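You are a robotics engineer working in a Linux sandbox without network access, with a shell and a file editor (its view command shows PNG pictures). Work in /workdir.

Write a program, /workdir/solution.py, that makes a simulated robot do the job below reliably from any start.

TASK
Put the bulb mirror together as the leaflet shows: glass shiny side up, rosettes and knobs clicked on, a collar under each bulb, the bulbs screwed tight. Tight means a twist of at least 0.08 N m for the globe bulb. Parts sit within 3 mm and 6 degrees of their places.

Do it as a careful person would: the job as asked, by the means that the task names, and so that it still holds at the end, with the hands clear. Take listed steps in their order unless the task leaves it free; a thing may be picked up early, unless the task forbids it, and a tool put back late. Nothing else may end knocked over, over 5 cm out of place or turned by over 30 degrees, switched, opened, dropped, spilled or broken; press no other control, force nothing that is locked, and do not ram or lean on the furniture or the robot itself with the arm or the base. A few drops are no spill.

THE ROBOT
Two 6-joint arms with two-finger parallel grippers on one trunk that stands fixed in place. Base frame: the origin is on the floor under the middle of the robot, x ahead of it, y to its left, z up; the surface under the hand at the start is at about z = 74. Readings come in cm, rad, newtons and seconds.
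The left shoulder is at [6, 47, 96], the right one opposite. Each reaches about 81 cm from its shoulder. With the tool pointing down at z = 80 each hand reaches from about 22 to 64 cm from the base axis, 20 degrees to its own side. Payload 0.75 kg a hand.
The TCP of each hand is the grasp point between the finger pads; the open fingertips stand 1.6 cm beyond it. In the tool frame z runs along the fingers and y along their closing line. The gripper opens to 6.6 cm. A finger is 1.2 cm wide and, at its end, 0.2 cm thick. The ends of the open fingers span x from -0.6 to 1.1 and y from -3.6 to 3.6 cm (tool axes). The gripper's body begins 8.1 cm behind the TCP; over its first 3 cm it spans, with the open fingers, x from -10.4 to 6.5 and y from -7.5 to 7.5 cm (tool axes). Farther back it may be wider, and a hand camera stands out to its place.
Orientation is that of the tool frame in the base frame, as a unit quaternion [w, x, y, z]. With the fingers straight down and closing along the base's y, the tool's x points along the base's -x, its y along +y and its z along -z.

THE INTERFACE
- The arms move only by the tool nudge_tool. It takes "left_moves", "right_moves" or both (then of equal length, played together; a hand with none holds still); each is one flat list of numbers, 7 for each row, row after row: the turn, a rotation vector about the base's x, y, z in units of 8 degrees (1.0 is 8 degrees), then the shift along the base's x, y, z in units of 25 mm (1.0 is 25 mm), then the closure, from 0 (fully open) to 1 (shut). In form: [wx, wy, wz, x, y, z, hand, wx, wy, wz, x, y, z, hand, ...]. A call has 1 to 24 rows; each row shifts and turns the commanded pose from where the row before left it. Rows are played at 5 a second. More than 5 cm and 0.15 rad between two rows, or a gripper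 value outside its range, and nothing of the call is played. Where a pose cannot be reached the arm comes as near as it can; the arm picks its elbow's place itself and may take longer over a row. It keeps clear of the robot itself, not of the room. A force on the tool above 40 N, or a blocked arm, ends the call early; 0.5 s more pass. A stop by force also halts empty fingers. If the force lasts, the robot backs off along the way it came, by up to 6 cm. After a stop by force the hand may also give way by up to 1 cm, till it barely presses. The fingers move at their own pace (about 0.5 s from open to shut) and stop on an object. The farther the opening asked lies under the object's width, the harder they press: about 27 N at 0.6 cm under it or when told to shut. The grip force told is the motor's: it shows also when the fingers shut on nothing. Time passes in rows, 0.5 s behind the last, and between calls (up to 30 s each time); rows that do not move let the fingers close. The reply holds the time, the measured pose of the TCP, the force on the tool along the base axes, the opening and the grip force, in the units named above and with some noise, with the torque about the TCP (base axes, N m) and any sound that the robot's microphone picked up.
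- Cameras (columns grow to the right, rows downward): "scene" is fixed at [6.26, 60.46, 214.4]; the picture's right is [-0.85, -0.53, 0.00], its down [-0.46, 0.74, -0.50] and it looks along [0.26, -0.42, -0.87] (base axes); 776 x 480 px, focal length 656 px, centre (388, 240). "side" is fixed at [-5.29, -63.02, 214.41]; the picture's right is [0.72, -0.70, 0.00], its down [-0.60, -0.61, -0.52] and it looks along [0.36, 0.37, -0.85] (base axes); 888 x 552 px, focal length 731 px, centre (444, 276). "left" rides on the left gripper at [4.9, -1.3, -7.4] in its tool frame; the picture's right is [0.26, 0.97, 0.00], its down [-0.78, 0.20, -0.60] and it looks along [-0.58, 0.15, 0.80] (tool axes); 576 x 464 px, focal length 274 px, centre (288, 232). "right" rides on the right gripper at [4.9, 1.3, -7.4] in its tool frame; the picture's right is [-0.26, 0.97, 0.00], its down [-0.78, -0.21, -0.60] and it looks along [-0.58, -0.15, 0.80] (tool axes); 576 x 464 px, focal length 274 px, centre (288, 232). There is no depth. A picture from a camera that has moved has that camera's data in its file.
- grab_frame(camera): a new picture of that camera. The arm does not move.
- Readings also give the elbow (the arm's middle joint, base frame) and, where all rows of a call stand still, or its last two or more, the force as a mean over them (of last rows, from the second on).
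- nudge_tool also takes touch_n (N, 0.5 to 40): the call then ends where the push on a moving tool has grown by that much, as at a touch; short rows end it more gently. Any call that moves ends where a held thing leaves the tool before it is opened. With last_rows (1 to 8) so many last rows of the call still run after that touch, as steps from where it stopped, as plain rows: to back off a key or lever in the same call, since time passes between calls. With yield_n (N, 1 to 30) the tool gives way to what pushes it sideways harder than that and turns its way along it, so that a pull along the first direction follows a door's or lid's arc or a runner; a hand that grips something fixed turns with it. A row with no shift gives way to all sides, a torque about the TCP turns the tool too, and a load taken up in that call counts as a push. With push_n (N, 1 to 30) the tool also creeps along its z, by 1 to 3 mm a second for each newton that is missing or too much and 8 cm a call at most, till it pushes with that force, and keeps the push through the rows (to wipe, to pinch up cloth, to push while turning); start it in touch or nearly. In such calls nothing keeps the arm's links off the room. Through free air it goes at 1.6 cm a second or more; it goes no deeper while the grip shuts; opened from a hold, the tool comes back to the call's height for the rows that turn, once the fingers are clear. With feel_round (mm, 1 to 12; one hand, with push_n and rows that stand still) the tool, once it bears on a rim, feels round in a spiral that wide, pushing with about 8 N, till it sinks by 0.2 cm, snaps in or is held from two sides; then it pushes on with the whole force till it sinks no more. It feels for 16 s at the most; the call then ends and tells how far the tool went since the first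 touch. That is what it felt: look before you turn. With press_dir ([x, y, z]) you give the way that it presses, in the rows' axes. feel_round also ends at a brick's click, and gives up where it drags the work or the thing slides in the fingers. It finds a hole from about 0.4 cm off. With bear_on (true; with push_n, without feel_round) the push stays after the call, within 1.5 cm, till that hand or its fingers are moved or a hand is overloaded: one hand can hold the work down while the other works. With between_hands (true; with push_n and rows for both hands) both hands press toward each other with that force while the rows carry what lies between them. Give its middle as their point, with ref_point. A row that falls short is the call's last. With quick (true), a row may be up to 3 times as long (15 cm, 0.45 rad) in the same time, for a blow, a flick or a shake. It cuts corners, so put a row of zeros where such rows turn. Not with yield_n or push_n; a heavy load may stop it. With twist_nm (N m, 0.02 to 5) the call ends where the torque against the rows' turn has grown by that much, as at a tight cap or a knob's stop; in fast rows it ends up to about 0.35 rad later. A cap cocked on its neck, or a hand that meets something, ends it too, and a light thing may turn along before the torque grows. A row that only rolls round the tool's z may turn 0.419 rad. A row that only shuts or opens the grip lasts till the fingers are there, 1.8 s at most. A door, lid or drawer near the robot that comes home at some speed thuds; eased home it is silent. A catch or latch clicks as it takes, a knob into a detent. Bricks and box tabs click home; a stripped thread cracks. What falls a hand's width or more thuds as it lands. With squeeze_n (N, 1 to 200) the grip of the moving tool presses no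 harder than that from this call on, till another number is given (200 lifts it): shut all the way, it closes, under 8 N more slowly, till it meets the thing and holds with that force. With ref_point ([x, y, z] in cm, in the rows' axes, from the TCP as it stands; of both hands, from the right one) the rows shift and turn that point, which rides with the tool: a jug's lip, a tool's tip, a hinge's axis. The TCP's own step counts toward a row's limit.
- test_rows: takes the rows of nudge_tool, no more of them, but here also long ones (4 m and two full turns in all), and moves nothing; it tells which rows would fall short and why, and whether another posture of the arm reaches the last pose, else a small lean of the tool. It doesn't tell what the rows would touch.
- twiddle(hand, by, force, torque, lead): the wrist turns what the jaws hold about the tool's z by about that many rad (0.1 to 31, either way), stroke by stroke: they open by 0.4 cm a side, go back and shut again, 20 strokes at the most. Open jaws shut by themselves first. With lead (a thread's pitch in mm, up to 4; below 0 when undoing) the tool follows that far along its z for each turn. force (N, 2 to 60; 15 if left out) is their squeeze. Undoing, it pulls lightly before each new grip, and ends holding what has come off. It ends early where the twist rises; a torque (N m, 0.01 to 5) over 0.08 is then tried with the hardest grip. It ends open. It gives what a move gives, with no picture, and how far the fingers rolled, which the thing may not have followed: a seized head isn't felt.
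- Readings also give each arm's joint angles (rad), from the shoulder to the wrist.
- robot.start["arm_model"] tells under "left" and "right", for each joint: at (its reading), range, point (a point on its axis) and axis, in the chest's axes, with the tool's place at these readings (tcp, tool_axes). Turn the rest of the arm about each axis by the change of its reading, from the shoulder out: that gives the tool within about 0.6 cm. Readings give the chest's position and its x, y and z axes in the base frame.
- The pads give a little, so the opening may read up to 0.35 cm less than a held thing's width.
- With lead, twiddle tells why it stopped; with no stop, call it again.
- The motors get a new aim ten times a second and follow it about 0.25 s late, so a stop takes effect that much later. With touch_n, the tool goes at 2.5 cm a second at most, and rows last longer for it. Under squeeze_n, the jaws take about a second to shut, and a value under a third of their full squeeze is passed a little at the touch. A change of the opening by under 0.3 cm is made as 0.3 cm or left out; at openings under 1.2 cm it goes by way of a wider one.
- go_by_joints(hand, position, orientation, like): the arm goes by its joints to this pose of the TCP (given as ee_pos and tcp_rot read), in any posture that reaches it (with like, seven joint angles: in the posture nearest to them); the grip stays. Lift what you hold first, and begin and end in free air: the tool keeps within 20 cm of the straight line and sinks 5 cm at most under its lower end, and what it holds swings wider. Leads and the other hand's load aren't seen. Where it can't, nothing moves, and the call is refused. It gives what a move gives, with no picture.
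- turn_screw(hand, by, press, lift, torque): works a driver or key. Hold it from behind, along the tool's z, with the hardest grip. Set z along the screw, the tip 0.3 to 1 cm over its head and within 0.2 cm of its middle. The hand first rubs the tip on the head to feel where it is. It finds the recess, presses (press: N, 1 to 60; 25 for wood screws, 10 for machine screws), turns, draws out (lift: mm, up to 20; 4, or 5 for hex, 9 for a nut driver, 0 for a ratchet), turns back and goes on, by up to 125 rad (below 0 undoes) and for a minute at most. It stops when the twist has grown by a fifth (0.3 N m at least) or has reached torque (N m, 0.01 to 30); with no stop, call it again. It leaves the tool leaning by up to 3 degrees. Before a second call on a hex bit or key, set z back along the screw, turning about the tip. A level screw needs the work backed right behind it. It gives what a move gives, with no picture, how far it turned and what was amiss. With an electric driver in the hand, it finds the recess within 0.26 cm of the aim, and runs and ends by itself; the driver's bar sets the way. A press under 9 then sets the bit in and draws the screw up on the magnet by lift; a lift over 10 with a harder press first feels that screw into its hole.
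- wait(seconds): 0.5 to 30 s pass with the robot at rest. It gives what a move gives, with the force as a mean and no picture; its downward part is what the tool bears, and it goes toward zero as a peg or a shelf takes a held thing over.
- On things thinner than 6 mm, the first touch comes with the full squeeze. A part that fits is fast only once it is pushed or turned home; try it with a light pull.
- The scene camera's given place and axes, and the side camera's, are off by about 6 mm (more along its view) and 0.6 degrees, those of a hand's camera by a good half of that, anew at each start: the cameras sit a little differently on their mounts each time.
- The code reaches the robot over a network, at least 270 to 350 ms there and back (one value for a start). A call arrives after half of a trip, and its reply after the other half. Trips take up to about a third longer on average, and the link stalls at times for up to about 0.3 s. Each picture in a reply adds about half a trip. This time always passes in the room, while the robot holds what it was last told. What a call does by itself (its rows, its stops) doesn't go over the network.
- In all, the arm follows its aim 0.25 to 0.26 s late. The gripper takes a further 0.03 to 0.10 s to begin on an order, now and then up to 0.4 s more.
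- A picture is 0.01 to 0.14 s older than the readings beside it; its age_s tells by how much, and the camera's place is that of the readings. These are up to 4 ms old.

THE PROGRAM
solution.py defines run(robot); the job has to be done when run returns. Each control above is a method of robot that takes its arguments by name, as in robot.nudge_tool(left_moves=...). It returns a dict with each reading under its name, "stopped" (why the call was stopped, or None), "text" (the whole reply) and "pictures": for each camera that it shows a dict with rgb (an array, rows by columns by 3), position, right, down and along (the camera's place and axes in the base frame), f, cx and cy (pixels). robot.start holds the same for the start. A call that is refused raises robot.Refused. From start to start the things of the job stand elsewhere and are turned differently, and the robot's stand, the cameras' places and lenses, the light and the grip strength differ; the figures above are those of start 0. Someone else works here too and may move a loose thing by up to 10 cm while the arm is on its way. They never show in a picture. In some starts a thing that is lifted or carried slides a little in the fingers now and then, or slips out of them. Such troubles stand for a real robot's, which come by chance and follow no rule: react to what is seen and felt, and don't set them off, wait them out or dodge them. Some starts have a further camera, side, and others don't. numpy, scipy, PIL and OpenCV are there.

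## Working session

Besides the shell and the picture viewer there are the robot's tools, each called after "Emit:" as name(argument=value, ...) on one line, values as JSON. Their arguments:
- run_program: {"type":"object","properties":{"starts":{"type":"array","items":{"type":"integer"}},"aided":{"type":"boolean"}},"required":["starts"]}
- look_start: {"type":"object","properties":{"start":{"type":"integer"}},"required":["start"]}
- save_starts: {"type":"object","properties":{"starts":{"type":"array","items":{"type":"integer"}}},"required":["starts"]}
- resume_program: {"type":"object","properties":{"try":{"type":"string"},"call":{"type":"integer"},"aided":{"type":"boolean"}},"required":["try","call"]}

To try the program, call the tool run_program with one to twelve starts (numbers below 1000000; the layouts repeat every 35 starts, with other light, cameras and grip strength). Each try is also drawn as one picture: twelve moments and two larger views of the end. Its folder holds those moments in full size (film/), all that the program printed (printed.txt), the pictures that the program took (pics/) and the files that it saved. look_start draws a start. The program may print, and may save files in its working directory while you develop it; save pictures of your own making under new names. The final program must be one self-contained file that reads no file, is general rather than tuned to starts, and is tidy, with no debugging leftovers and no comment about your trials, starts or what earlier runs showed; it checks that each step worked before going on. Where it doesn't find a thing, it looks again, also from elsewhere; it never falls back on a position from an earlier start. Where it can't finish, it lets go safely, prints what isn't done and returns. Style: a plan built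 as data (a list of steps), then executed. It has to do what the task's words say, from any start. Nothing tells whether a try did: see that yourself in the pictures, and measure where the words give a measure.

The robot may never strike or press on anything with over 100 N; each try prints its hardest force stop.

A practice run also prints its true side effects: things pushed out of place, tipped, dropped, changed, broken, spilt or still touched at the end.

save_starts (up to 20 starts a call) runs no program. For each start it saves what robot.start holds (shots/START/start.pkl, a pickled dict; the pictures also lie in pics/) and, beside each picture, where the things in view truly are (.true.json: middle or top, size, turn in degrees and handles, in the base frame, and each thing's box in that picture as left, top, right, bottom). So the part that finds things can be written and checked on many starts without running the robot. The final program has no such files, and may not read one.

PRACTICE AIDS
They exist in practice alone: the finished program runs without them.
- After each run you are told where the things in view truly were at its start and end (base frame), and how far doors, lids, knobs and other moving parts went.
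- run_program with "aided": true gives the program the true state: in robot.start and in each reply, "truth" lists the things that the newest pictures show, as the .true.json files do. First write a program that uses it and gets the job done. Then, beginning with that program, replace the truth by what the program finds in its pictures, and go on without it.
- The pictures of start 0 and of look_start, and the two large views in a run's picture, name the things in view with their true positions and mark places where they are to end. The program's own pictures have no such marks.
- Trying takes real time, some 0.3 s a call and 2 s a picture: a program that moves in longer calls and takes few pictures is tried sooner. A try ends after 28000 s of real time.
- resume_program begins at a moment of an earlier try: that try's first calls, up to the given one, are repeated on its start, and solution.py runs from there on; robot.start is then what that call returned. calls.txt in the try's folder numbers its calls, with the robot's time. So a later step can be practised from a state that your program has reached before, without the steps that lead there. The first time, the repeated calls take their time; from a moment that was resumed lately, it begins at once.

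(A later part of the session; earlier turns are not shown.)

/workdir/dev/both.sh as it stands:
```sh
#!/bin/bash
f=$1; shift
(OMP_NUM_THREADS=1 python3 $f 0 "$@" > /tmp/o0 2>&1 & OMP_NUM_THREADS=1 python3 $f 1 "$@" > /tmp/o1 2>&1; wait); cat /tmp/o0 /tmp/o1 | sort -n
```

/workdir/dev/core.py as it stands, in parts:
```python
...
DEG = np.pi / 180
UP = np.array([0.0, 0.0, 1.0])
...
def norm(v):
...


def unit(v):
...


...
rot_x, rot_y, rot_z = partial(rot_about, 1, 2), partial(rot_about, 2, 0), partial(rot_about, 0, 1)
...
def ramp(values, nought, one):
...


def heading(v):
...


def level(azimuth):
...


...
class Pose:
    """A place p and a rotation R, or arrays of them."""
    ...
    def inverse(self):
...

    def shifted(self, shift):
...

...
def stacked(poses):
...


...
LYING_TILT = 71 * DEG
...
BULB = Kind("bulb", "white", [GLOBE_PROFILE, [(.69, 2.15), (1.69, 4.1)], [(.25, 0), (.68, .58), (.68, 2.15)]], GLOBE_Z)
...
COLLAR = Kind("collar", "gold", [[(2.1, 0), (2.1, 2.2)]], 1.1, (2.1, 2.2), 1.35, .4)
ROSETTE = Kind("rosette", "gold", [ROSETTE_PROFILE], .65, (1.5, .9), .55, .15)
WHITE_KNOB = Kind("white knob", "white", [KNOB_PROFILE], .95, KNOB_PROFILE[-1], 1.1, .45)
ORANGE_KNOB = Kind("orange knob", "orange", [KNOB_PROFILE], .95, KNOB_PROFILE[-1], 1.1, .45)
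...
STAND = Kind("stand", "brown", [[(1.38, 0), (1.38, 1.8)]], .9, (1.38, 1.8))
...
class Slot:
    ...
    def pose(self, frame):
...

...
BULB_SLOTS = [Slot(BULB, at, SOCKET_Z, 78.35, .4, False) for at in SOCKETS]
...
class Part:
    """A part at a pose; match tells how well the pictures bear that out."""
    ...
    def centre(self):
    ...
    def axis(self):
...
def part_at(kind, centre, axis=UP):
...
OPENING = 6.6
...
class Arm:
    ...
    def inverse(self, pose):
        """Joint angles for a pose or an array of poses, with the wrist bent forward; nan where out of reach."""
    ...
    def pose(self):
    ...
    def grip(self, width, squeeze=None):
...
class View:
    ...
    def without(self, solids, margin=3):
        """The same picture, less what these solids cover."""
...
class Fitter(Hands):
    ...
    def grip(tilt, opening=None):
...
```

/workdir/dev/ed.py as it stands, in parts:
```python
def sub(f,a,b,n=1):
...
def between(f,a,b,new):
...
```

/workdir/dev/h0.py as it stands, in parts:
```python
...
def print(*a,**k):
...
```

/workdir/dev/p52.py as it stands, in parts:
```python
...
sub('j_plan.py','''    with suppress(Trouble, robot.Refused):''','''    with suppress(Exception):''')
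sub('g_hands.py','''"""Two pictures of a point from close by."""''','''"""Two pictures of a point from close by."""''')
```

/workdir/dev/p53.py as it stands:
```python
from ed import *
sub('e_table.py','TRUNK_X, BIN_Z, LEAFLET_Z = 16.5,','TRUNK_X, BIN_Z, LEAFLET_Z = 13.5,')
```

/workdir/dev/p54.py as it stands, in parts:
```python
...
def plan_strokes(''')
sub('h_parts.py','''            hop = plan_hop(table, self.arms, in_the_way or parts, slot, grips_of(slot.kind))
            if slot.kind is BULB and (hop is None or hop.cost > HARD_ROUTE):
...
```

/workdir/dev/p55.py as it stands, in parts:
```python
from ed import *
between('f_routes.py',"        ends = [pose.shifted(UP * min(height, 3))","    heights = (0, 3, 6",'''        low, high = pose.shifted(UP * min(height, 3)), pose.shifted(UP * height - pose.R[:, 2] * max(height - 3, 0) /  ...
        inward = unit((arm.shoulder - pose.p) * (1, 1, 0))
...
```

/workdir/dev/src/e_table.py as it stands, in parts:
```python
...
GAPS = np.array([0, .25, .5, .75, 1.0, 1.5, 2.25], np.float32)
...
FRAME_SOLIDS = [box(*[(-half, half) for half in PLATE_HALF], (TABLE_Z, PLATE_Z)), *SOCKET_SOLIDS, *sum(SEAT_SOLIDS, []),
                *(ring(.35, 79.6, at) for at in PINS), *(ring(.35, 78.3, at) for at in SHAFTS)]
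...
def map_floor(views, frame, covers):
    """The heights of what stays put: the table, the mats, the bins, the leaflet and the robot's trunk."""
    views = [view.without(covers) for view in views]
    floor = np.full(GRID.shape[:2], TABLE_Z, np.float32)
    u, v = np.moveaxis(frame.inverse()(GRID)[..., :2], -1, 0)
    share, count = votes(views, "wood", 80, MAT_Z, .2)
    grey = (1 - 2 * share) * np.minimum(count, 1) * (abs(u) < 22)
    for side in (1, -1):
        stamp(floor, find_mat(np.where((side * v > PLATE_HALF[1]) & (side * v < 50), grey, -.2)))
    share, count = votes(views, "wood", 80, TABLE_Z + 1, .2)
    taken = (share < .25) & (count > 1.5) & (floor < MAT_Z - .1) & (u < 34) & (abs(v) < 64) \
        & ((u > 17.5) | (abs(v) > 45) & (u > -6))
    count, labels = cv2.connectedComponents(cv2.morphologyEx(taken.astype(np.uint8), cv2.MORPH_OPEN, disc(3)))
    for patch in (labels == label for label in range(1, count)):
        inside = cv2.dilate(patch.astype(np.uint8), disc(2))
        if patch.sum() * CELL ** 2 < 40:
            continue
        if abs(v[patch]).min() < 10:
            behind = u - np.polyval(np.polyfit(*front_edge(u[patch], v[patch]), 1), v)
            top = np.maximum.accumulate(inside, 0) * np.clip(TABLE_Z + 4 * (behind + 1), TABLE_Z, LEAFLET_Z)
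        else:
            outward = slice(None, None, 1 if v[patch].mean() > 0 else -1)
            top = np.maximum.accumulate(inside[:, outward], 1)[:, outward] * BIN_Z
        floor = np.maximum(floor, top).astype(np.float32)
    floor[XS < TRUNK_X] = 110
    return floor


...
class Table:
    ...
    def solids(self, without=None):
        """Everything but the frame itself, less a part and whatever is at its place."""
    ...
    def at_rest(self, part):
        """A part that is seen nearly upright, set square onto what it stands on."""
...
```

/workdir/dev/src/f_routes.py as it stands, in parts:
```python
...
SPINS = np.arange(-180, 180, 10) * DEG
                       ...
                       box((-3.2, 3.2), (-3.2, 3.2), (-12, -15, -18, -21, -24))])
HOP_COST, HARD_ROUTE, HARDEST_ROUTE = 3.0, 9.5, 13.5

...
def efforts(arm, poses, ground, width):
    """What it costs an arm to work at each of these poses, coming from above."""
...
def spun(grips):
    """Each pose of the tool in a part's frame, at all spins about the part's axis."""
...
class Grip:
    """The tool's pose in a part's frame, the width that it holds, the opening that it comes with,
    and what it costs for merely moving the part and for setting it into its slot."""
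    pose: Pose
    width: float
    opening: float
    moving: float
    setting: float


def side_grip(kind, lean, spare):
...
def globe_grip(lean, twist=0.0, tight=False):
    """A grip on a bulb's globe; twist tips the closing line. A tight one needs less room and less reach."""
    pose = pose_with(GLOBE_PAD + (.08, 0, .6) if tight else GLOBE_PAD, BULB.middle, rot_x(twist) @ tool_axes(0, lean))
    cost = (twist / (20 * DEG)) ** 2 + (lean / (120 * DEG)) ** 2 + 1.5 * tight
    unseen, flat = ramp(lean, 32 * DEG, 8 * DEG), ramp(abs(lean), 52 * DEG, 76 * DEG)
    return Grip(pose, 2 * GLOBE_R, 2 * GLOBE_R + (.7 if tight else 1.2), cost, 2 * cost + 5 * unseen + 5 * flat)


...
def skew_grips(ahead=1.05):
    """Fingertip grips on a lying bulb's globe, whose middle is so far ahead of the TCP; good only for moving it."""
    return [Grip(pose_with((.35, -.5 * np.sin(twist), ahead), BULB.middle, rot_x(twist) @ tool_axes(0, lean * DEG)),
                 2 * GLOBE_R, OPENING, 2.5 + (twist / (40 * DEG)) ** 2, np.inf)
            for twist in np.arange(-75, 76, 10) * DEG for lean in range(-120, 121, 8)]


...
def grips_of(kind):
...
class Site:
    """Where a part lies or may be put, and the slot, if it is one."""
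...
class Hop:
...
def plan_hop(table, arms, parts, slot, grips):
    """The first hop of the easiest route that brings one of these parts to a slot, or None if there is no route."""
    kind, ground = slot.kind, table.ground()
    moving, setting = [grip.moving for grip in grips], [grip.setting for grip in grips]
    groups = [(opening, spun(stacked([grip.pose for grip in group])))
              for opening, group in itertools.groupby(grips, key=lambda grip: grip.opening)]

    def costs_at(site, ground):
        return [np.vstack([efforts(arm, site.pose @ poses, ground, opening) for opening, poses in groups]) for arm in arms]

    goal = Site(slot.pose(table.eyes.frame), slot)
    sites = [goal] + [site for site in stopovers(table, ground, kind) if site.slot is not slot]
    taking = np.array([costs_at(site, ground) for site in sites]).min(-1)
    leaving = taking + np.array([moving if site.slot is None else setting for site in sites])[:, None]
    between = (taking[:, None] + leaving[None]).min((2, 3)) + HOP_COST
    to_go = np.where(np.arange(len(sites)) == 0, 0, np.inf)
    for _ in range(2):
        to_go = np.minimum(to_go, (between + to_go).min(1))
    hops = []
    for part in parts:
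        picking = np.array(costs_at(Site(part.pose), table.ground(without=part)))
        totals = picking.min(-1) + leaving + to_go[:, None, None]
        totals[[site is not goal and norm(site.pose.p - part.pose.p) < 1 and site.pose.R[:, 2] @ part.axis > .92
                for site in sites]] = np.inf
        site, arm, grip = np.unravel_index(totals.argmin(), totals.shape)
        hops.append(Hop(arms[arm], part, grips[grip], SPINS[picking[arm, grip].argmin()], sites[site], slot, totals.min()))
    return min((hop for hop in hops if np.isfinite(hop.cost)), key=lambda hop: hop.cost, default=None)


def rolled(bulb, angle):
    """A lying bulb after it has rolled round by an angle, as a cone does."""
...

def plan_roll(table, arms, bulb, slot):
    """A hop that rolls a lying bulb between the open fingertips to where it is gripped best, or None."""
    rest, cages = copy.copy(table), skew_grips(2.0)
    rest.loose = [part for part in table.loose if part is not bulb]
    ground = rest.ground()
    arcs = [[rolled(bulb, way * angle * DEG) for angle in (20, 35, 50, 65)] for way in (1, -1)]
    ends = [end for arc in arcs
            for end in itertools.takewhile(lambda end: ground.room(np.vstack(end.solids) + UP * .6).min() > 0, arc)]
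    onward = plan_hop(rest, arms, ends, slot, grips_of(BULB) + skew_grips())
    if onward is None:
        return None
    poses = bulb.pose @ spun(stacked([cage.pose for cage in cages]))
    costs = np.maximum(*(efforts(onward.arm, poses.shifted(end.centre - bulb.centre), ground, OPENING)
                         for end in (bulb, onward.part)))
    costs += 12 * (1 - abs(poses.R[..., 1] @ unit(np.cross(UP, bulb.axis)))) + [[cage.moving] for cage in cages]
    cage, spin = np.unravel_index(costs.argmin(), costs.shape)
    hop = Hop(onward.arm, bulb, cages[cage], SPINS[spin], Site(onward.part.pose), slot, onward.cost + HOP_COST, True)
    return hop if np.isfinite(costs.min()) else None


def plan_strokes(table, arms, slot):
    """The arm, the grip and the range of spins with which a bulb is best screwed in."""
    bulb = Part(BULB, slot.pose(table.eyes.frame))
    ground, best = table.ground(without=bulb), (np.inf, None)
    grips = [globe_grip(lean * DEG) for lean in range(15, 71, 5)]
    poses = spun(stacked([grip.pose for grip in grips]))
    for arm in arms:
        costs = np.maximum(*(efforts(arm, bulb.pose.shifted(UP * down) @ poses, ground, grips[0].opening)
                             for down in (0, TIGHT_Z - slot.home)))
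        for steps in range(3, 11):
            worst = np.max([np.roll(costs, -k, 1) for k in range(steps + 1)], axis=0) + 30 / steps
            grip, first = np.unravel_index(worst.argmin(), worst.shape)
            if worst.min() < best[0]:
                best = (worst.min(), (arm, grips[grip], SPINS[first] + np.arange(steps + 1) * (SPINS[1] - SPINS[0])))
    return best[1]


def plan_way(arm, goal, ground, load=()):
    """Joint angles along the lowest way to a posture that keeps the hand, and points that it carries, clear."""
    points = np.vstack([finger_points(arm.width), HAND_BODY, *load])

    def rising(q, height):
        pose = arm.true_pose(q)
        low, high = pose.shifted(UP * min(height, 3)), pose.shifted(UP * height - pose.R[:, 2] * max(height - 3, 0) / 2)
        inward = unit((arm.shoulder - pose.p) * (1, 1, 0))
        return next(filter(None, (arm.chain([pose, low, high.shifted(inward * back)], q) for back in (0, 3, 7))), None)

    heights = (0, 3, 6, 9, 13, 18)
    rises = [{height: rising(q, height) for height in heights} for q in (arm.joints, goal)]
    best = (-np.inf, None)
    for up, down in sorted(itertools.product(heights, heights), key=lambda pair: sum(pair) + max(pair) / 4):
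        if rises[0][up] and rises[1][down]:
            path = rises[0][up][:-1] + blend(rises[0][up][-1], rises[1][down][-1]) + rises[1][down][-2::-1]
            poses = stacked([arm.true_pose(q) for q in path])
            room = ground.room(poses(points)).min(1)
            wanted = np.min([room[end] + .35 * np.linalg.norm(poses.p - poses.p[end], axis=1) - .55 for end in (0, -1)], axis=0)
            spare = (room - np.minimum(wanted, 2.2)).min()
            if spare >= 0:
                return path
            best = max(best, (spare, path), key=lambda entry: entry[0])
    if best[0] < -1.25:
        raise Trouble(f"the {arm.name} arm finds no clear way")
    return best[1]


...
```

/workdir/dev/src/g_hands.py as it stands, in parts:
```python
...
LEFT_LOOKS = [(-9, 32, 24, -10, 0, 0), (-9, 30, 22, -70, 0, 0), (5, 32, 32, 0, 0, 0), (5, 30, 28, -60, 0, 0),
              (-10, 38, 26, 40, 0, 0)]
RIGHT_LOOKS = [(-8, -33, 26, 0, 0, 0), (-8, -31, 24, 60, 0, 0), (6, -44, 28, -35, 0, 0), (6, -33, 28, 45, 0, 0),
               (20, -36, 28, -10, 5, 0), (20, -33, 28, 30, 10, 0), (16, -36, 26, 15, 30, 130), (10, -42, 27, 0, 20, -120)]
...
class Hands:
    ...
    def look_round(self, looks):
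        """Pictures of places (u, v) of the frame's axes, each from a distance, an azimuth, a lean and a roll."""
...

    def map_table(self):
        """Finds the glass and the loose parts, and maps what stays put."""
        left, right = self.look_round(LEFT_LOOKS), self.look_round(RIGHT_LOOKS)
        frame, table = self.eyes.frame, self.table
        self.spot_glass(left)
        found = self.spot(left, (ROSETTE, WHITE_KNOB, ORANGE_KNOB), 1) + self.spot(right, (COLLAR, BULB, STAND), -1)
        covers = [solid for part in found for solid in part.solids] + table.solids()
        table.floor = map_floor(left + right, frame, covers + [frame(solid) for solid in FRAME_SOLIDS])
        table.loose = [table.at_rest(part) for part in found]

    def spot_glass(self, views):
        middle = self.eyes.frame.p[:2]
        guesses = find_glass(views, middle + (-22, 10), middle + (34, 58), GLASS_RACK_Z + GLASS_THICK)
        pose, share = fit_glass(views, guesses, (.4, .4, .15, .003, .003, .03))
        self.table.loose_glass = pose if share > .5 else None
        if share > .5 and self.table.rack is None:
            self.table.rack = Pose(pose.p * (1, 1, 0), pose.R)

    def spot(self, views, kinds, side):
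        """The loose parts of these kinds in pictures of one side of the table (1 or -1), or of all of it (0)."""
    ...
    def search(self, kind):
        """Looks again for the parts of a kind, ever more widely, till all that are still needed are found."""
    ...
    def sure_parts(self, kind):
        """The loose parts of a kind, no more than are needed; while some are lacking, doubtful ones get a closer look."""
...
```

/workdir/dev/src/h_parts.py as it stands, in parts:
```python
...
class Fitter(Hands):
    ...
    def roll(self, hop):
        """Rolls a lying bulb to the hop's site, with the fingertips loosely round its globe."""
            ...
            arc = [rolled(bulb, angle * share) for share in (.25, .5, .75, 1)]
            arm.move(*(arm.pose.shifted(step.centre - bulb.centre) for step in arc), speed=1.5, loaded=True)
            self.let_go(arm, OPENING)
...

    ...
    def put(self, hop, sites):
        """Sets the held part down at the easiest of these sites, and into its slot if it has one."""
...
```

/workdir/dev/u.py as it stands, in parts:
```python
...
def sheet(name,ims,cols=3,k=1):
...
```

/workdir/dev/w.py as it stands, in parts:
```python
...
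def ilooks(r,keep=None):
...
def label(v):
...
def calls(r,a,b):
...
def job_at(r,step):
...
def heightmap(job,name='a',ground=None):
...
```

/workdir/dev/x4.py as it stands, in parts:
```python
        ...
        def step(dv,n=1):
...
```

```bash
cd /workdir/dev; sed -n '/^#31/,$p' ../runs/048_start240/detail.txt | cut -c1-180 | grep -v "regs" | head -24; cat > q61.py <<'E'
from q50 import *
ims=[]
for r,ns in (('48_227',(329,333,340)),('48_240',None)):
    job=job_at(r,31)
    V=[v for v in ilooks(r,ns or (lambda L: 305<L['n']<332))]
    if ns is None: print([v.n for v in V]); V=V[-3:]
    ims+=[label(v) for v in V]
    hm=heightmap(job); ims.append(cv2.resize(hm[60:220,330:530],(576,464),interpolation=cv2.INTER_NEAREST))
sheet('a',ims,4,.8)
calls('48_240',318,328)
E
python3 q61.py
```

```text
#31 call 278 t 551 set the bulb at (-6.0, -14.8)
  hop None @280
  hop None @280
>>> set the bulb at (-6.0, -14.8): no bulb is within reach
  closer bulb [ 63.8 -15.8  76.3] t111 a-171 m0.55 -> [ 63.7 -15.9  76.4] t71 a144 m0.82
  search bulb ['[ 63.7 -15.9  76.4] t71 a144 m0.82']
#31 call 319 t 663 set the bulb at (-6.0, -14.8)
  hop None @319
  hop right [ 63.7 -15.9  76.4] t71 a144 m0.82 lean -72 tw 45 open 6.6 -> [ 33.3 -35.5  75.3] cost 7.8 @319
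   m0.83   again [-0.2  0.3  0.5] 0  truth[-1 -1  2] t71
   snap before 324 w6.61 tool [ 0.34 -0.38  1.03] z [ 0.3   0.51 -0.8 ] y [-0.1   0.86  0.51] q [ 0.36  1.02  1.01  0.69  0.68 -0.08] F None  truth[-1 -1  2] t71
   snap after 326 w4.49 tool [ 0.4  -0.41  1.01] z [ 0.31  0.51 -0.8 ] y [-0.1   0.86  0.51] q [ 0.36  1.02  1.01  0.69  0.68 -0.08] F None  truth[-1 -7  0] t77
>>> set the bulb at (-6.0, -14.8): stopped in row 8 (right hand): the held thing left the tool; the commanded pose is now the measured one
  closer bulb [ 63.7 -16.2  77. ] t67 a134 m0.74 -> [ 64.3 -15.7  76.4] t71 a129 m0.80
  search bulb ['[ 64.3 -15.7  76.4] t71 a129 m0.80']
#31 call 360 t 765 set the bulb at (-6.0, -14.8)
  hop right [ 64.3 -15.7  76.4] t71 a129 m0.80 lean 90 tw 0 open 2.6 -> [ 40.2 -35.5  75.3] cost 25.5 @360
  hop right [ 64.3 -15.7  76.4] t71 a129 m0.80 lean -80 tw 65 open 6.6 -> [ 40.2 -35.5  75.3] cost 9.7 @360
   m0.84   again [-0.2 -0.1  0.6] 1  truth[-2 -2  2] t71
   snap before 365 w6.58 tool [ 0.3  -0.38  1.06] z [ 0.36  0.53 -0.77] y [-0.21  0.85  0.49] q [ 0.36  1.    1.07  0.79  0.59 -0.29] F None  truth[-1 -5  1] t71
   snap after 367 w4.64 tool [ 0.49 -0.49  0.99] z [ 0.36  0.54 -0.76] y [-0.21  0.84  0.49] q [ 0.36  1.01  1.06  0.8   0.59 -0.3 ] F None  truth[ -1 -11  -3] t84
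   load 0.00 [0.81 0.14 1.15] lean -79 y 64   truth[-5 -5 -3] t87
   load 0.00 [0.81 0.15 1.13] lean -78 y 64   truth[-4 -6  0] t73
  closer bulb [ 35.7 -32.7  77.2] t71 a150 m0.77 -> [ 35.4 -32.7  77.3] t71 a178 m0.85
[308, 310, 313, 315, 317, 319, 321]
318 nudge 663.2  r n8 [ 59.89 -20.75  84.83] w6.61 F[-6. -3. -0.] M[ 0.04 -0.01 -0.08]   
319 grab_ 0.0  {'camera': 'right'}  
320 nudge 682.6  r n16 [ 63.38 -18.52  84.34] w6.61 F[1. 0. 2.] M[-0.01  0.07  0.  ]   
321 grab_ 0.0  {'camera': 'right'}  
322 nudge 684.5  r n3 [ 63.94 -17.05  79.23] w6.61 F[-4. -3.  1.] M[-0.03  0.08  0.03]   
323 nudge 685.6  r n2 [ 64.28 -16.51  77.98] w6.61 F[-6. -2.  2.] M[0.   0.03 0.05]   
324 grab_ 0.0  {'camera': 'right'}  
325 nudge 688.3  r n3 [ 64.33 -16.49  78.  ] w4.49 F[-6. -4.  2.] M[-0.02  0.04  0.  ] {'squeeze_n': 15}  
326 grab_ 0.0  {'camera': 'right'}  
327 nudge 691.9  r n8 [ 64.38 -16.56  81.21] w0.29 F[-2.  0.  0.] M[ 0.01 -0.05  0.  ]   stopped in row 8 (right hand): the held thing left the tool; the commanded pose is now the measured one
328 nudge 693.3  l n3 [ 24.6   55.35 104.95] w6.61 F[ 0. -0.  1.] M[0.   0.   0.03] {'squeeze_n': 200}  
```

View /workdir/v/a.png

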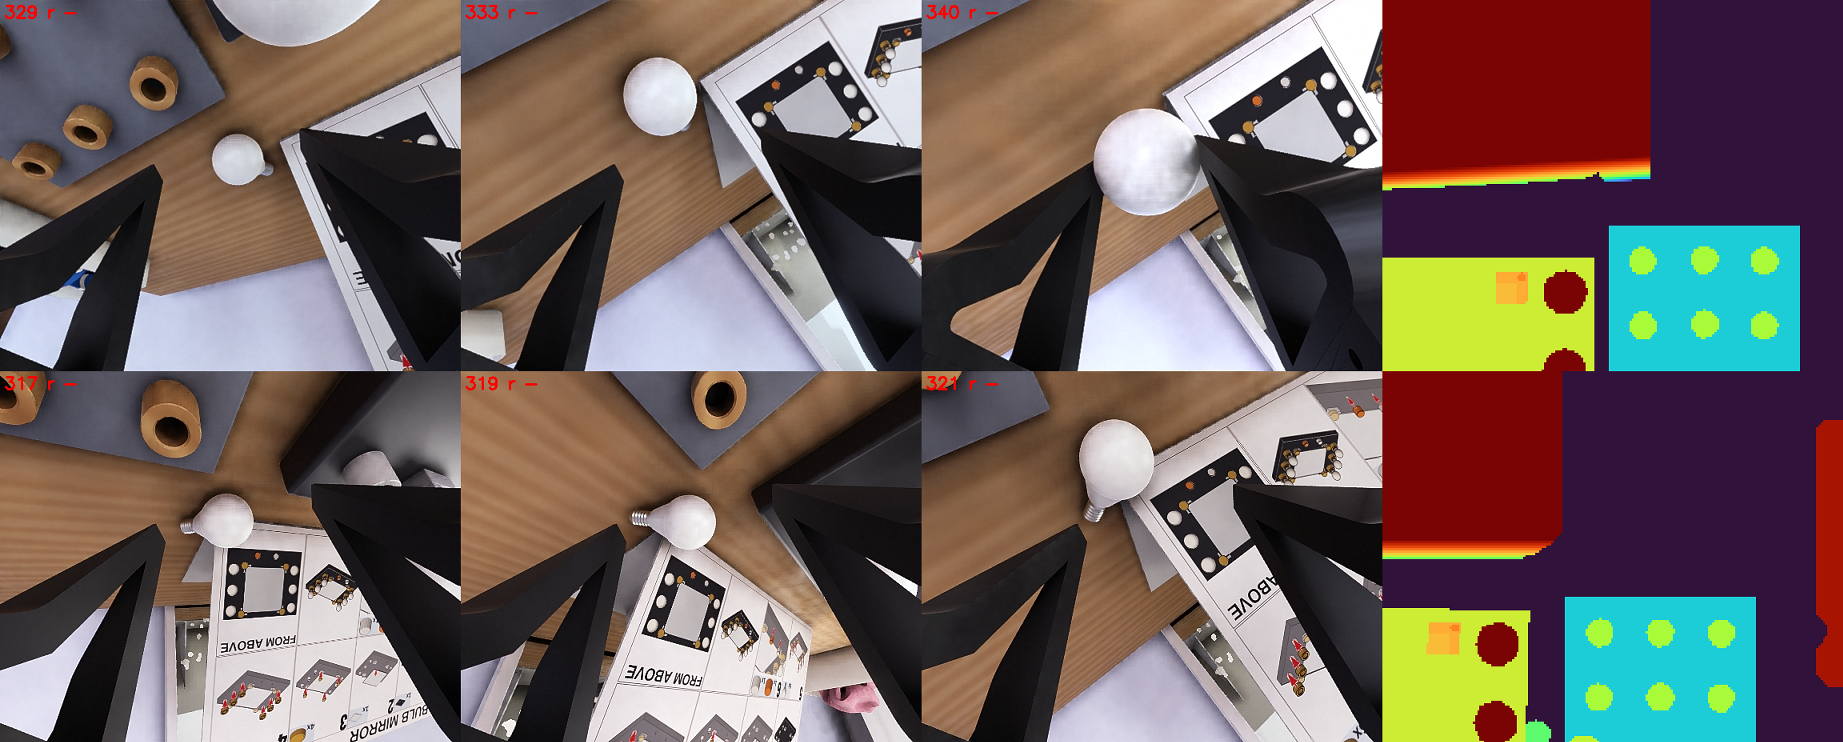

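```bash
cd /workdir/runs; for s in 221 239; do echo == $s; grep -B8 -A9 "ROLLED" 048_start$s/detail.txt | grep -v "regs\|^   load" | cut -c1-190; done; echo == 232; grep -B12 -A3 "cannot be set" 048_start232/detail.txt | cut -c1-170; echo == 213; sed -n '/ROLLED/,$p' 048_start213/detail.txt | cut -c1-170 | head -42
```

```text
== 221
  hop right [ 74.8 -21.6  76.4] t70 a-18 m0.78 lean 96 tw 0 open 2.6 -> [ 58.2 -26.5  75.3] cost 31.3 @239
  hop right [ 73.8 -23.6  76.4] t70 a-38 m0.78 lean 104 tw -25 open 6.6 -> [ 50.8 -24.5  75.3] cost 17.4 @239
  roll [ 74.8 -21.6  76.4] t70 a-18 m0.78 -> a-38 cost 20.4
   m0.93   again [-1.7 -0.2  1.3] 1  truth[-4 -1  3] t71
   snap before 244 w6.54 tool [0.27 0.03 2.28] z [ 0.65  0.28 -0.71] y [0.04 0.91 0.4 ] q [0.32 1.14 0.79 0.18 0.44 0.36] F None  truth[-3 -1  2] t71
   snap after 246 w5.25 tool [ 0.48 -0.1   2.26] z [ 0.65  0.28 -0.7 ] y [0.05 0.91 0.41] q [0.32 1.14 0.79 0.18 0.43 0.36] F None  truth[-3 -1  2] t71
   snap before 249 w5.25 tool [1.13 1.36 3.66] z [ 0.67  0.28 -0.69] y [0.04 0.91 0.41] q [0.29 1.07 0.93 0.26 0.35 0.26] F None  truth[-3 -1  2] t71
   snap after 251 w6.54 tool [1.18 1.34 3.67] z [ 0.67  0.28 -0.69] y [0.04 0.91 0.42] q [0.29 1.07 0.93 0.26 0.35 0.26] F None  truth[-3 -1  2] t71
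  ROLLED [ 73.6 -23.6  76.6] t69 a-38 m0.77 @252
  closer bulb [ 73.6 -23.6  76.6] t69 a-38 m0.77 -> [ 74.8 -21.7  76.5] t64 a-26 m0.78
  hop None @256
  hop right [ 74.8 -21.7  76.5] t64 a-26 m0.78 lean 96 tw -5 open 6.6 -> [ 50.8 -24.5  75.3] cost 21.1 @256
  hop None @256
  roll None
   m0.76   again [ 0.4  0.9 -0.1] 4  truth[-2  0  0] t71
   snap before 261 w6.54 tool [0.29 0.   0.99] z [ 0.65  0.35 -0.67] y [-0.    0.89  0.46] q [0.3  1.19 0.74 0.39 0.41 0.15] F None  truth[-2  0  1] t71
   snap after 263 w4.36 tool [ 0.4  -0.01  0.94] z [ 0.65  0.35 -0.67] y [-0.01  0.89  0.46] q [0.3  1.2  0.73 0.39 0.41 0.15] F None  truth[-2  0  0] t71
== 239
  hop right [ 76.4 -27.9  76.4] t71 a108 m0.82 lean 72 tw 45 open 6.6 -> [ 42.3 -27.5  75.3] cost 15.7 @261
  hop right [ 72.3 -31.6  76.4] t71 a158 m0.82 lean 32 tw -10 open 5.2 -> [43.6 -5.4 78.4] cost 9.1 @261
  roll [ 76.4 -27.9  76.4] t71 a108 m0.82 -> a158 cost 12.1
   m0.86   again [ 0.2  3.3 -0.3] 1  truth[1 3 2] t71
   snap before 266 w6.59 tool [ 0.22 -0.68  2.01] z [ 0.8  -0.12 -0.58] y [0.31 0.92 0.24] q [ 0.41  1.19  0.8  -1.12  0.52  1.68] F None  truth[1 0 2] t71
   snap after 268 w5.26 tool [ 0.24 -0.71  1.95] z [ 0.8  -0.12 -0.58] y [0.31 0.92 0.24] q [ 0.41  1.19  0.79 -1.11  0.52  1.67] F None  truth[1 0 2] t71
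   snap before 271 w5.26 tool [-0.24  3.74  4.9 ] z [ 0.81 -0.12 -0.58] y [0.31 0.92 0.24] q [ 0.38  0.99  1.22 -1.56  0.43  2.14] F None  truth[1 0 2] t71
   snap after 273 w6.59 tool [-0.01  3.51  4.95] z [ 0.81 -0.11 -0.57] y [0.3  0.92 0.24] q [ 0.38  0.99  1.22 -1.58  0.42  2.16] F None  truth[1 0 2] t71
  ROLLED [ 72.3 -31.3  76.4] t71 a158 m0.77 @274
  closer bulb [ 72.3 -31.3  76.4] t71 a158 m0.77 -> None
  hop None @278
  hop None @278
>>> set the bulb at (-6.0, 14.8): no bulb is within reach
   snap before 281 w6.59 tool [-7.67  0.98 12.12] z [ 0.26  0.08 -0.96] y [-0.31  0.95 -0.01] q [ 0.25  0.89  0.85 -0.06  1.13 -0.03] F None  truth[1 0 2] t71
   snap after 283 w6.59 tool [-7.69  0.98 12.1 ] z [ 0.26  0.08 -0.96] y [-0.31  0.95 -0.01] q [ 0.25  0.89  0.85 -0.06  1.13 -0.03] F None  truth[1 0 2] t71
  closer bulb [ 66.5 -15.2  80.3] m0.69 -> [ 66.5 -15.2  80.3] m0.78
  search bulb ['[ 76.5 -27.6  76.4] t71 a108 m0.86', '[ 66.5 -15.2  80.3] m0.78']
== 232
   load 0.62 [0.33 0.02 0.22] lean 30 y 0 reg  truth[0 1 0] t1
   in h[ 1  0 16]  d[-1  2  8]  c[-2  1  0]  F 1.5 
   load 0.56 [0.34 0.01 0.16] lean 30 y 0 reg  truth[0 1 0] t0
   at globe m0.84 [-1.4 -0.1  1.2] -
  regs --------+++++++++- cpu 25
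#31 call 288 t 572 set the bulb at (-6.0, -14.8)
  hop right [ 73.1 -19.6  76.4] t71 a120 m0.82 lean -80 tw -20 open 5.2 -> [ 54.2 -25.   75.3] cost 22.3 @288
  hop right [ 73.1 -19.6  76.4] t71 a120 m0.82 lean 72 tw 45 open 6.6 -> [ 54.2 -25.   75.3] cost 12.1 @288
   m0.85   again [-0.3 -1.5  0.8] 1  truth[-3 -2  2] t71
   snap before 294 w6.59 tool [ 0.2  -0.25  1.27] z [ 0.61  0.37 -0.7 ] y [-0.75  0.57 -0.35] q [ 0.35  1.16  0.8   0.36  0.39 -0.99] F None  truth[-3  0  2] t71
   snap after 296 w4.37 tool [ 0.28 -0.23  1.24] z [ 0.61  0.37 -0.7 ] y [-0.75  0.57 -0.35] q [ 0.36  1.16  0.79  0.34  0.4  -0.98] F None  truth[5 5 1] t71
   load 0.46 [1.05 0.06 0.41] lean 72 y 47   truth[-3 -1  2] t72
>>> set the bulb at (-6.0, -14.8): the bulb cannot be set down as it is held
   load 0.64 [1.12 0.07 0.37] lean 61 y 49   truth[-2  0  2] t64
  regs ----++ cpu 13
#31 call 318 t 640 set the bulb at (-6.0, -14.8)
== 213
  ROLLED [ 71.4 -18.3  76.5] t72 a-151 m0.77 @339
  closer bulb [ 71.4 -18.3  76.5] t72 a-151 m0.77 -> [ 71.7 -16.7  76.4] t61 a-144 m0.91
  hop right [ 71.7 -16.7  76.4] t61 a-144 m0.91 lean -8 tw -10 open 5.2 -> goal cost 14.2 @343
  hop right [ 71.7 -16.7  76.4] t61 a-144 m0.91 lean -8 tw -10 open 5.2 -> goal cost 14.2 @343
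  hop right [ 70.7 -14.6  76.4] t61 a-164 m0.91 lean -16 tw 15 open 6.6 -> [ 42.  -25.6  75.3] cost 15.1 @343
  roll [ 71.7 -16.7  76.4] t61 a-144 m0.91 -> a-164 cost 18.1
   m0.93   again [ 0.1  0.5 -0.4] 0  truth[-7  3 -1] t71
   load 0.93 [ 0.22 -0.01  0.84] lean -8 y -10   truth[-6  3 -1] t73
   load 0.88 [ 0.23 -0.02  0.83] lean -8 y -10 reg  truth[-3 -6  0] t27
   load 0.86 [ 0.22 -0.02  0.85] lean -8 y -10 reg  truth[-3 -7 -1] t26
   in h[ 0  0 15]  d[0 1 8]  c[1 2 3]  L[1 3 0]  F 0.8 
   load 0.84 [ 0.22 -0.02  0.84] lean -8 y -10 reg  truth[-4 -6 -1] t26
>>> sits_in no
   load 0.90 [ 0.22 -0.02  0.84] lean -8 y -10 reg  truth[-3 -6 -2] t29
   load 0.68 [ 0.21 -0.02  0.86] lean 8 y -22 reg  truth[ -7 -10   0] t26
   load 0.33 [ 0.22 -0.02  0.85] lean 55 y -42 reg  truth[-14 -18   0] t45
   in h[ 0  1 15]  d[-1 -2  6]  c[-1 -1  2]  F 0.5 
   load 0.65 [ 0.24 -0.02  0.83] lean 12 y -26 reg  truth[ -8 -11  -4] t43
>>> sits_in no
   load 0.32 [ 0.23 -0.02  0.84] lean 58 y -39 reg  truth[-14 -18   1] t45
   load 0.00 [ 0.22 -0.02  0.86] lean 12 y -25 reg  truth[ -7 -10  -6] t51
   load 0.36 [ 0.21 -0.03  0.88] lean 53 y -43 reg  truth[-14 -17  -2] t51
   in h[ 1  2 18]  d[-1  1  8]  c[-2  0  1]  F 2.0 
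   load 0.00 [ 0.21 -0.03  0.9 ] lean 54 y -42   truth[-10 -13 -14] t86
   at globe m0.14 [-3.2  2.5 -1.4] +
   at globe m0.08 [-5.4  4.6 -1.8] ++
>>> set the bulb at (-6.0, -14.8): the bulb is not at its place
  closer bulb [45.3 -6.3 79.5] t71 a-87 m0.76 -> [45.2 -6.4 79.6] t71 a-86 m0.80
  search bulb ['[69.8 20.9 77.6] t50 a128 m0.52', '[45.2 -6.4 79.6] t71 a-86 m0.80']
  regs +-------++++++++++-+++++-+-----+++++++ cpu 73
#31 call 441 t 982 set the bulb at (-6.0, -14.8)
  hop right [45.2 -6.4 79.6] t71 a-86 m0.80 lean -24 tw -20 open 5.2 -> [ 36.  -29.   75.3] cost 13.2 @441
  hop right [45.2 -6.4 79.6] t71 a-86 m0.80 lean 56 tw -35 open 6.6 -> [ 36.  -29.   75.3] cost 7.3 @441
   m0.76   again [-0.2  1.   0.6] 1  truth[-2  0  3] t71
   snap before 447 w6.57 tool [0.19 0.21 1.02] z [ 0.37  0.18 -0.91] y [0.52 0.77 0.36] q [ 0.89  0.7   1.47 -0.36  0.63  1.72] F None  truth[-1 -1  2] t71
   snap after 449 w4.39 tool [0.21 0.09 1.03] z [ 0.37  0.18 -0.91] y [0.52 0.77 0.37] q [ 0.89  0.7   1.47 -0.36  0.63  1.72] F None  truth[0 1 2] t71
   load 0.52 [0.16 0.   1.1 ] lean 60 y -33 reg  truth[-2  1  1] t73
   load 0.53 [ 0.14 -0.03  1.13] lean 60 y -35   truth[-3  0  2] t70
  closer bulb [ 41.3 -28.9  77.2] t71 a0 m0.77 -> [ 40.9 -29.   77.4] t68 a0 m0.78
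  hop right [ 40.9 -29.   77.4] t68 a0 m0.78 lean 40 tw 0 open 5.7 -> goal cost 0.6 @463
   m0.71   again [ 1.8 -0.2  0.7] 1  truth[-2 -1  4] t71
   load 0.62 [ 0.12 -0.01  0.2 ] lean 41 y 0   truth[-2 -1  2] t69
```

```bash
cd /workdir/dev; cat > p56.py <<'E'
from ed import *
# (1) points that begin or end deep inside the map's outline of something
sub('f_routes.py','''            room = ground.room(poses(points)).min(1)
''','''            rooms = ground.room(poses(points))
            for onward in (rooms, rooms[::-1]):
                onward[np.logical_and.accumulate(onward < 2) & (onward[0] < -1)] = GAPS[-1]
            room = rooms.min(1)
''')
sub('f_routes.py','''    """Joint angles along the lowest way to a posture that keeps the hand, and points that it carries, clear."""
''','''    """Joint angles along the lowest way to a posture that keeps the hand, and points that it carries, clear.

    Points that the map has inside a thing at either end of the way count only once they are out of it.
    """
''')
# (2) all bulbs are looked for at once
between('g_hands.py','    def map_table(self):','    def spot_glass','''    def map_table(self):
        """Finds the glass and the loose parts, and maps what stays put. Bulbs are in the way, so all are looked for now."""
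        left, right = self.look_round(LEFT_LOOKS), self.look_round(RIGHT_LOOKS)
        frame, table = self.eyes.frame, self.table
        self.spot_glass(left)
        table.loose = self.spot(left, (ROSETTE, WHITE_KNOB, ORANGE_KNOB), 1) + self.spot(right, (COLLAR, BULB, STAND), -1)
        table.floor = map_floor(left + right, frame, table.solids())
        table.loose = [table.at_rest(part) for part in table.loose]
        if len(self.sure_parts(BULB)) < len(BULB_SLOTS):
            self.search(BULB)
            table.floor = map_floor(left + right, frame, table.solids())

''')
sub('e_table.py','''    views = [view.without(covers) for view in views]
    floor = np.full''','''    views = [view.without(covers + [frame(solid) for solid in FRAME_SOLIDS]) for view in views]
    floor = np.full''')
# (4) a lying bulb whose neck the hand does not see is laid down again before it is set
sub('f_routes.py','''    and what it costs for merely moving the part and for setting it into its slot."""''','''    what it costs for merely moving the part and for setting it into its slot, and how far it hides a bulb's neck."""''')
sub('f_routes.py','''    moving: float
    setting: float
''','''    moving: float
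    setting: float
    blind: float = 0.0
''')
sub('f_routes.py','''    unseen, flat = ramp(''','''    blind, flat = ramp(''')
sub('f_routes.py','''2 * cost + 5 * unseen + 5 * flat)''','''2 * cost + 5 * blind + 5 * flat, blind)''')
sub('f_routes.py','''        totals = picking.min(-1) + leaving + to_go[:, None, None]
''','''        totals = picking.min(-1) + leaving + to_go[:, None, None]
        totals[[site.slot is not None for site in sites]] += [12 * grip.blind * (part.axis[2] < .9) for grip in grips]
''')
# (5) twisted fingertip grips touch the neck
sub('f_routes.py','''2.5 + (twist / (40 * DEG)) ** 2, np.inf)''','''2.5 + (twist / (40 * DEG)) ** 2 + 4 * (abs(twist) > 40 * DEG), np.inf)''')
sub('f_routes.py',"3.0, 9.5, 13.5","3.0, 9.5, 11.5")
# (3) rolling
between('f_routes.py','def plan_roll(','def plan_strokes','''def rolling_shift(hand, start, end):
    """How a hand moves to roll a bulb from one place to another: fully along its closing line, but it draws back less."""
    shift, across = end.centre - start.centre, hand.R[..., 1] * (1, 1, 0)
    across = across / (np.linalg.norm(across, axis=-1, keepdims=True) + 1e-9)
    return .35 * shift + .85 * across * (across @ shift)[..., None]


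def plan_roll(table, arms, bulb, slot):
    """A hop that rolls a lying bulb between the open fingertips to where it is gripped best, or None."""
    rest = copy.copy(table)
    rest.loose = [part for part in table.loose if part is not bulb]
    ground = rest.ground()
    arcs = [[rolled(bulb, way * angle * DEG) for angle in (30, 45, 60)] for way in (1, -1)]
    ends = [end for arc in arcs
            for end in itertools.takewhile(lambda end: ground.room(np.vstack(end.solids) + UP * .6).min() > 0, arc)]
    onward = plan_hop(rest, arms, ends, slot, grips_of(BULB) + skew_grips())
    if onward is None:
        return None
    cages = [(cage, 5 * ahead) for ahead in (1.05, 1.5, 2.0) for cage in skew_grips(ahead)]
    poses = bulb.pose @ spun(stacked([cage.pose for cage, _ in cages]))
    costs = np.maximum(*(efforts(onward.arm, poses.shifted(rolling_shift(poses, bulb, end)), ground, OPENING)
                         for end in (bulb, onward.part)))
    costs += 15 * (1 - abs(poses.R[..., 1] @ unit(np.cross(UP, bulb.axis)))) + [[shallow] for _, shallow in cages]
    cage, spin = np.unravel_index(costs.argmin(), costs.shape)
    hop = Hop(onward.arm, bulb, cages[cage][0], SPINS[spin], Site(onward.part.pose), slot, onward.cost + HOP_COST, True)
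    return hop if np.isfinite(costs.min()) else None


''')
sub('h_parts.py','''arm.pose.shifted(step.centre - bulb.centre) for step in arc''','''arm.pose.shifted(rolling_shift(arm.pose, bulb, step)) for step in arc''')
E
PYTHONPATH=. python3 p56.py; python3 build.py; cat > q62.py <<'E'
from q50 import *
def d(h): return h and '%s a%.0f tw%.0f -> %s a%.0f cost %.1f %s'%(h.part.centre.round(1),heading(h.part.axis)/DEG,np.arcsin(h.grip.pose.R[2,1])/DEG,h.site.pose(BULB.middle).round(1),heading(h.site.pose.R[:,2])/DEG,h.cost,h.rolling)
cases=[('48_108',31,(71.3,-12.6),159),('48_221',31,(74.9,-21.6),-18),('48_239',31,(76.4,-27.7),108),('48_232',31,(73.2,-19.6),120),('48_240',31,(63.8,-15.9),144),('48_227',31,(65.5,-24.3),-161),('48_221',31,(76.2,-30.9),136),('48_238',31,(72.9,-22.3),-19)]
for r,st,xy,a in cases[int(sys.argv[1])::2]:
    job=job_at(r,st); T=job.table; arm=job.right
    far=part_at(BULB,np.r_[xy,76.35],level(a*DEG)*np.sin(LYING_TILT)+UP*np.cos(LYING_TILT))
    T.loose=[p for p in T.loose if p.kind not in (BULB,COLLAR)]+[far]
    print(r,xy,'direct',d(plan_hop(T,job.arms,[far],BULB_SLOTS[5],grips_of(BULB)+skew_grips())))
    t=time.time(); h=plan_roll(T,job.arms,far,BULB_SLOTS[5]); print(r,xy,'roll',d(h),'%.0fs'%(time.time()-t))
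    if h:
        P=far.pose@Pose(R=rot_z(h.spin))@h.grip.pose; e=Part(BULB,h.site.pose); Q=P.shifted(rolling_shift(P,far,e)); print(r,xy,'s z',P.R[:,2],'y',P.R[:,1],'ball',P.inverse()(far.centre),Q.inverse()(e.centre),efforts(arm,stacked([P,Q]),T.ground(without=far),OPENING))
E
./both.sh q62.py
```

```text
48_108 (71.3, -12.6) direct None
48_108 (71.3, -12.6) roll [ 71.3 -12.6  76.4] a159 tw25 -> [ 72.3 -19.1  76.4] a-141 cost 12.6 True 10s
48_108 (71.3, -12.6) s z [ 0.6   0.42 -0.68] y [0.04 0.83 0.55] ball [ 0.35 -0.21  2.  ] [0.03 0.85 3.09] [6.05 3.47]
48_221 (74.9, -21.6) direct [ 74.9 -21.6  76.4] a-18 tw0 -> [ 48.8 -28.8  77. ] a-60 cost 20.9 False
48_221 (74.9, -21.6) roll None 6s
48_221 (76.2, -30.9) direct [ 76.2 -30.9  76.4] a136 tw35 -> [ 47.2 -27.2  77. ] a150 cost 11.1 False
48_221 (76.2, -30.9) roll [ 76.2 -30.9  76.4] a136 tw25 -> [ 74.6 -33.9  76.4] a166 cost 7.6 True 8s
48_221 (76.2, -30.9) s z [ 0.69  0.01 -0.73] y [0.38 0.85 0.37] ball [ 0.35 -0.21  1.05] [0.66 0.41 1.13] [6.05 4.79]
48_227 (65.5, -24.3) direct [ 65.5 -24.3  76.4] a-161 tw5 -> [ 39.  -34.4  77. ] a-90 cost 13.5 False
48_227 (65.5, -24.3) roll None 8s
48_232 (73.2, -19.6) direct [ 73.2 -19.6  76.4] a120 tw45 -> [ 44.3 -22.2  77. ] a30 cost 14.8 False
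48_232 (73.2, -19.6) roll [ 73.2 -19.6  76.4] a120 tw45 -> [ 69.9 -25.3  76.4] a180 cost 4.7 True 10s
48_232 (73.2, -19.6) s z [ 0.65  0.19 -0.74] y [0.28 0.84 0.46] ball [ 0.35 -0.35  1.5 ] [1.39 0.78 1.51] [3.95 3.13]
48_238 (72.9, -22.3) direct [ 72.9 -22.3  76.4] a-19 tw-65 -> [ 44.  -35.2  77. ] a-90 cost 15.2 False
48_238 (72.9, -22.3) roll None 9s
48_239 (76.4, -27.7) direct [ 76.4 -27.7  76.4] a108 tw45 -> [ 47.7 -22.2  77. ] a150 cost 16.5 False
48_239 (76.4, -27.7) roll [ 76.4 -27.7  76.4] a108 tw45 -> [ 72.  -32.6  76.4] a168 cost 8.4 True 10s
48_239 (76.4, -27.7) s z [ 0.71  0.14 -0.69] y [-0.52  0.76 -0.39] ball [ 0.35 -0.35  2.  ] [ 3.37 -0.08 -0.82] [ 5.85 20.95]
48_240 (63.8, -15.9) direct [ 63.8 -15.9  76.4] a144 tw35 -> [ 37.7 -27.9  77. ] a150 cost 9.7 False
48_240 (63.8, -15.9) roll [ 63.8 -15.9  76.4] a144 tw45 -> [ 62.6 -20.8  76.4] a-171 cost 5.0 True 12s
48_240 (63.8, -15.9) s z [ 0.31  0.5  -0.81] y [-0.09  0.86  0.5 ] ball [ 0.35 -0.35  1.05] [1.52 0.46 1.12] [0.17 0.12]
```

```bash
cd /workdir; ls; ls dev | head -150; cat dev/cfg.json 2>/dev/null || cat cfg.json; wc -l dev/src/*.py dev/core.py dev/final_v1.py
```

```text
dev
pics
runs
shots
solution.py
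start0
v
__pycache__
ba0.pkl
ba0.py
both.sh
build.py
cfg.json
core.py
dry.py
e1.py
ed.py
ends.py
final_v1.py
fing.py
fing2.py
fric.pkl
h0.py
ih.py
k2.py
kin0.py
kin1.py
lib0.py
lint.py
p0.py
p1.py
p10.py
p11.py
p12.py
p2.py
p3.py
p4.py
p40.py
p41.py
p42.py
p43.py
p44.py
p45.py
p46.py
p47.py
p48.py
p49.py
p5.py
p50.py
p51.py
p52.py
p53.py
p54.py
p55.py
p56.py
p6.py
p7.py
p8.py
p9.py
parts.pkl
ps.py
q1.py
q10.py
q11.py
q12.py
q13.py
q14.py
q15.py
q2.py
q20.py
q21.py
q22.py
q23.py
q24.py
q25.py
q26.py
q27.py
q28.py
q29.py
q3.py
q30.py
q31.py
q4.py
q40.py
q41.py
q42.py
q43.py
q44.py
q45.py
q46.py
q5.py
q50.py
q51.py
q52.py
q53.py
q54.py
q55.py
q56.py
q57.py
q58.py
q59.py
q6.py
q60.py
q61.py
q62.py
q7.py
q8.py
q9.py
src
src_bak1
src_bak2
src_bak3
src_bak4
src_bak5
src_bak6
t1.py
t2.py
t3.py
t4.py
t5.py
t6.py
u.py
vv.py
w.py
worlds.pkl
x0.py
x1.py
x2.py
x3.py
x30.py
x4.py
x5.py
x6.py
x7.py
x8.py
x9.py
{"*": {"tries": 5, "snap": 1, "skip": [4, 5, 6, 7, 8, 9, 10, 11, 12, 13, 14, 15, 16, 17, 18, 19, 20, 22, 24, 26, 28, 30, 32], "last": 32}}   237 dev/src/a_base.py
   314 dev/src/b_arm.py
   354 dev/src/c_vision.py
   262 dev/src/c_vision2.py
   128 dev/src/d_eyes.py
   199 dev/src/e_table.py
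   260 dev/src/f_routes.py
   181 dev/src/g_hands.py
   454 dev/src/h_parts.py
   191 dev/src/i_glass.py
    75 dev/src/j_plan.py
  2655 dev/core.py
  2580 dev/final_v1.py
  7890 total
```

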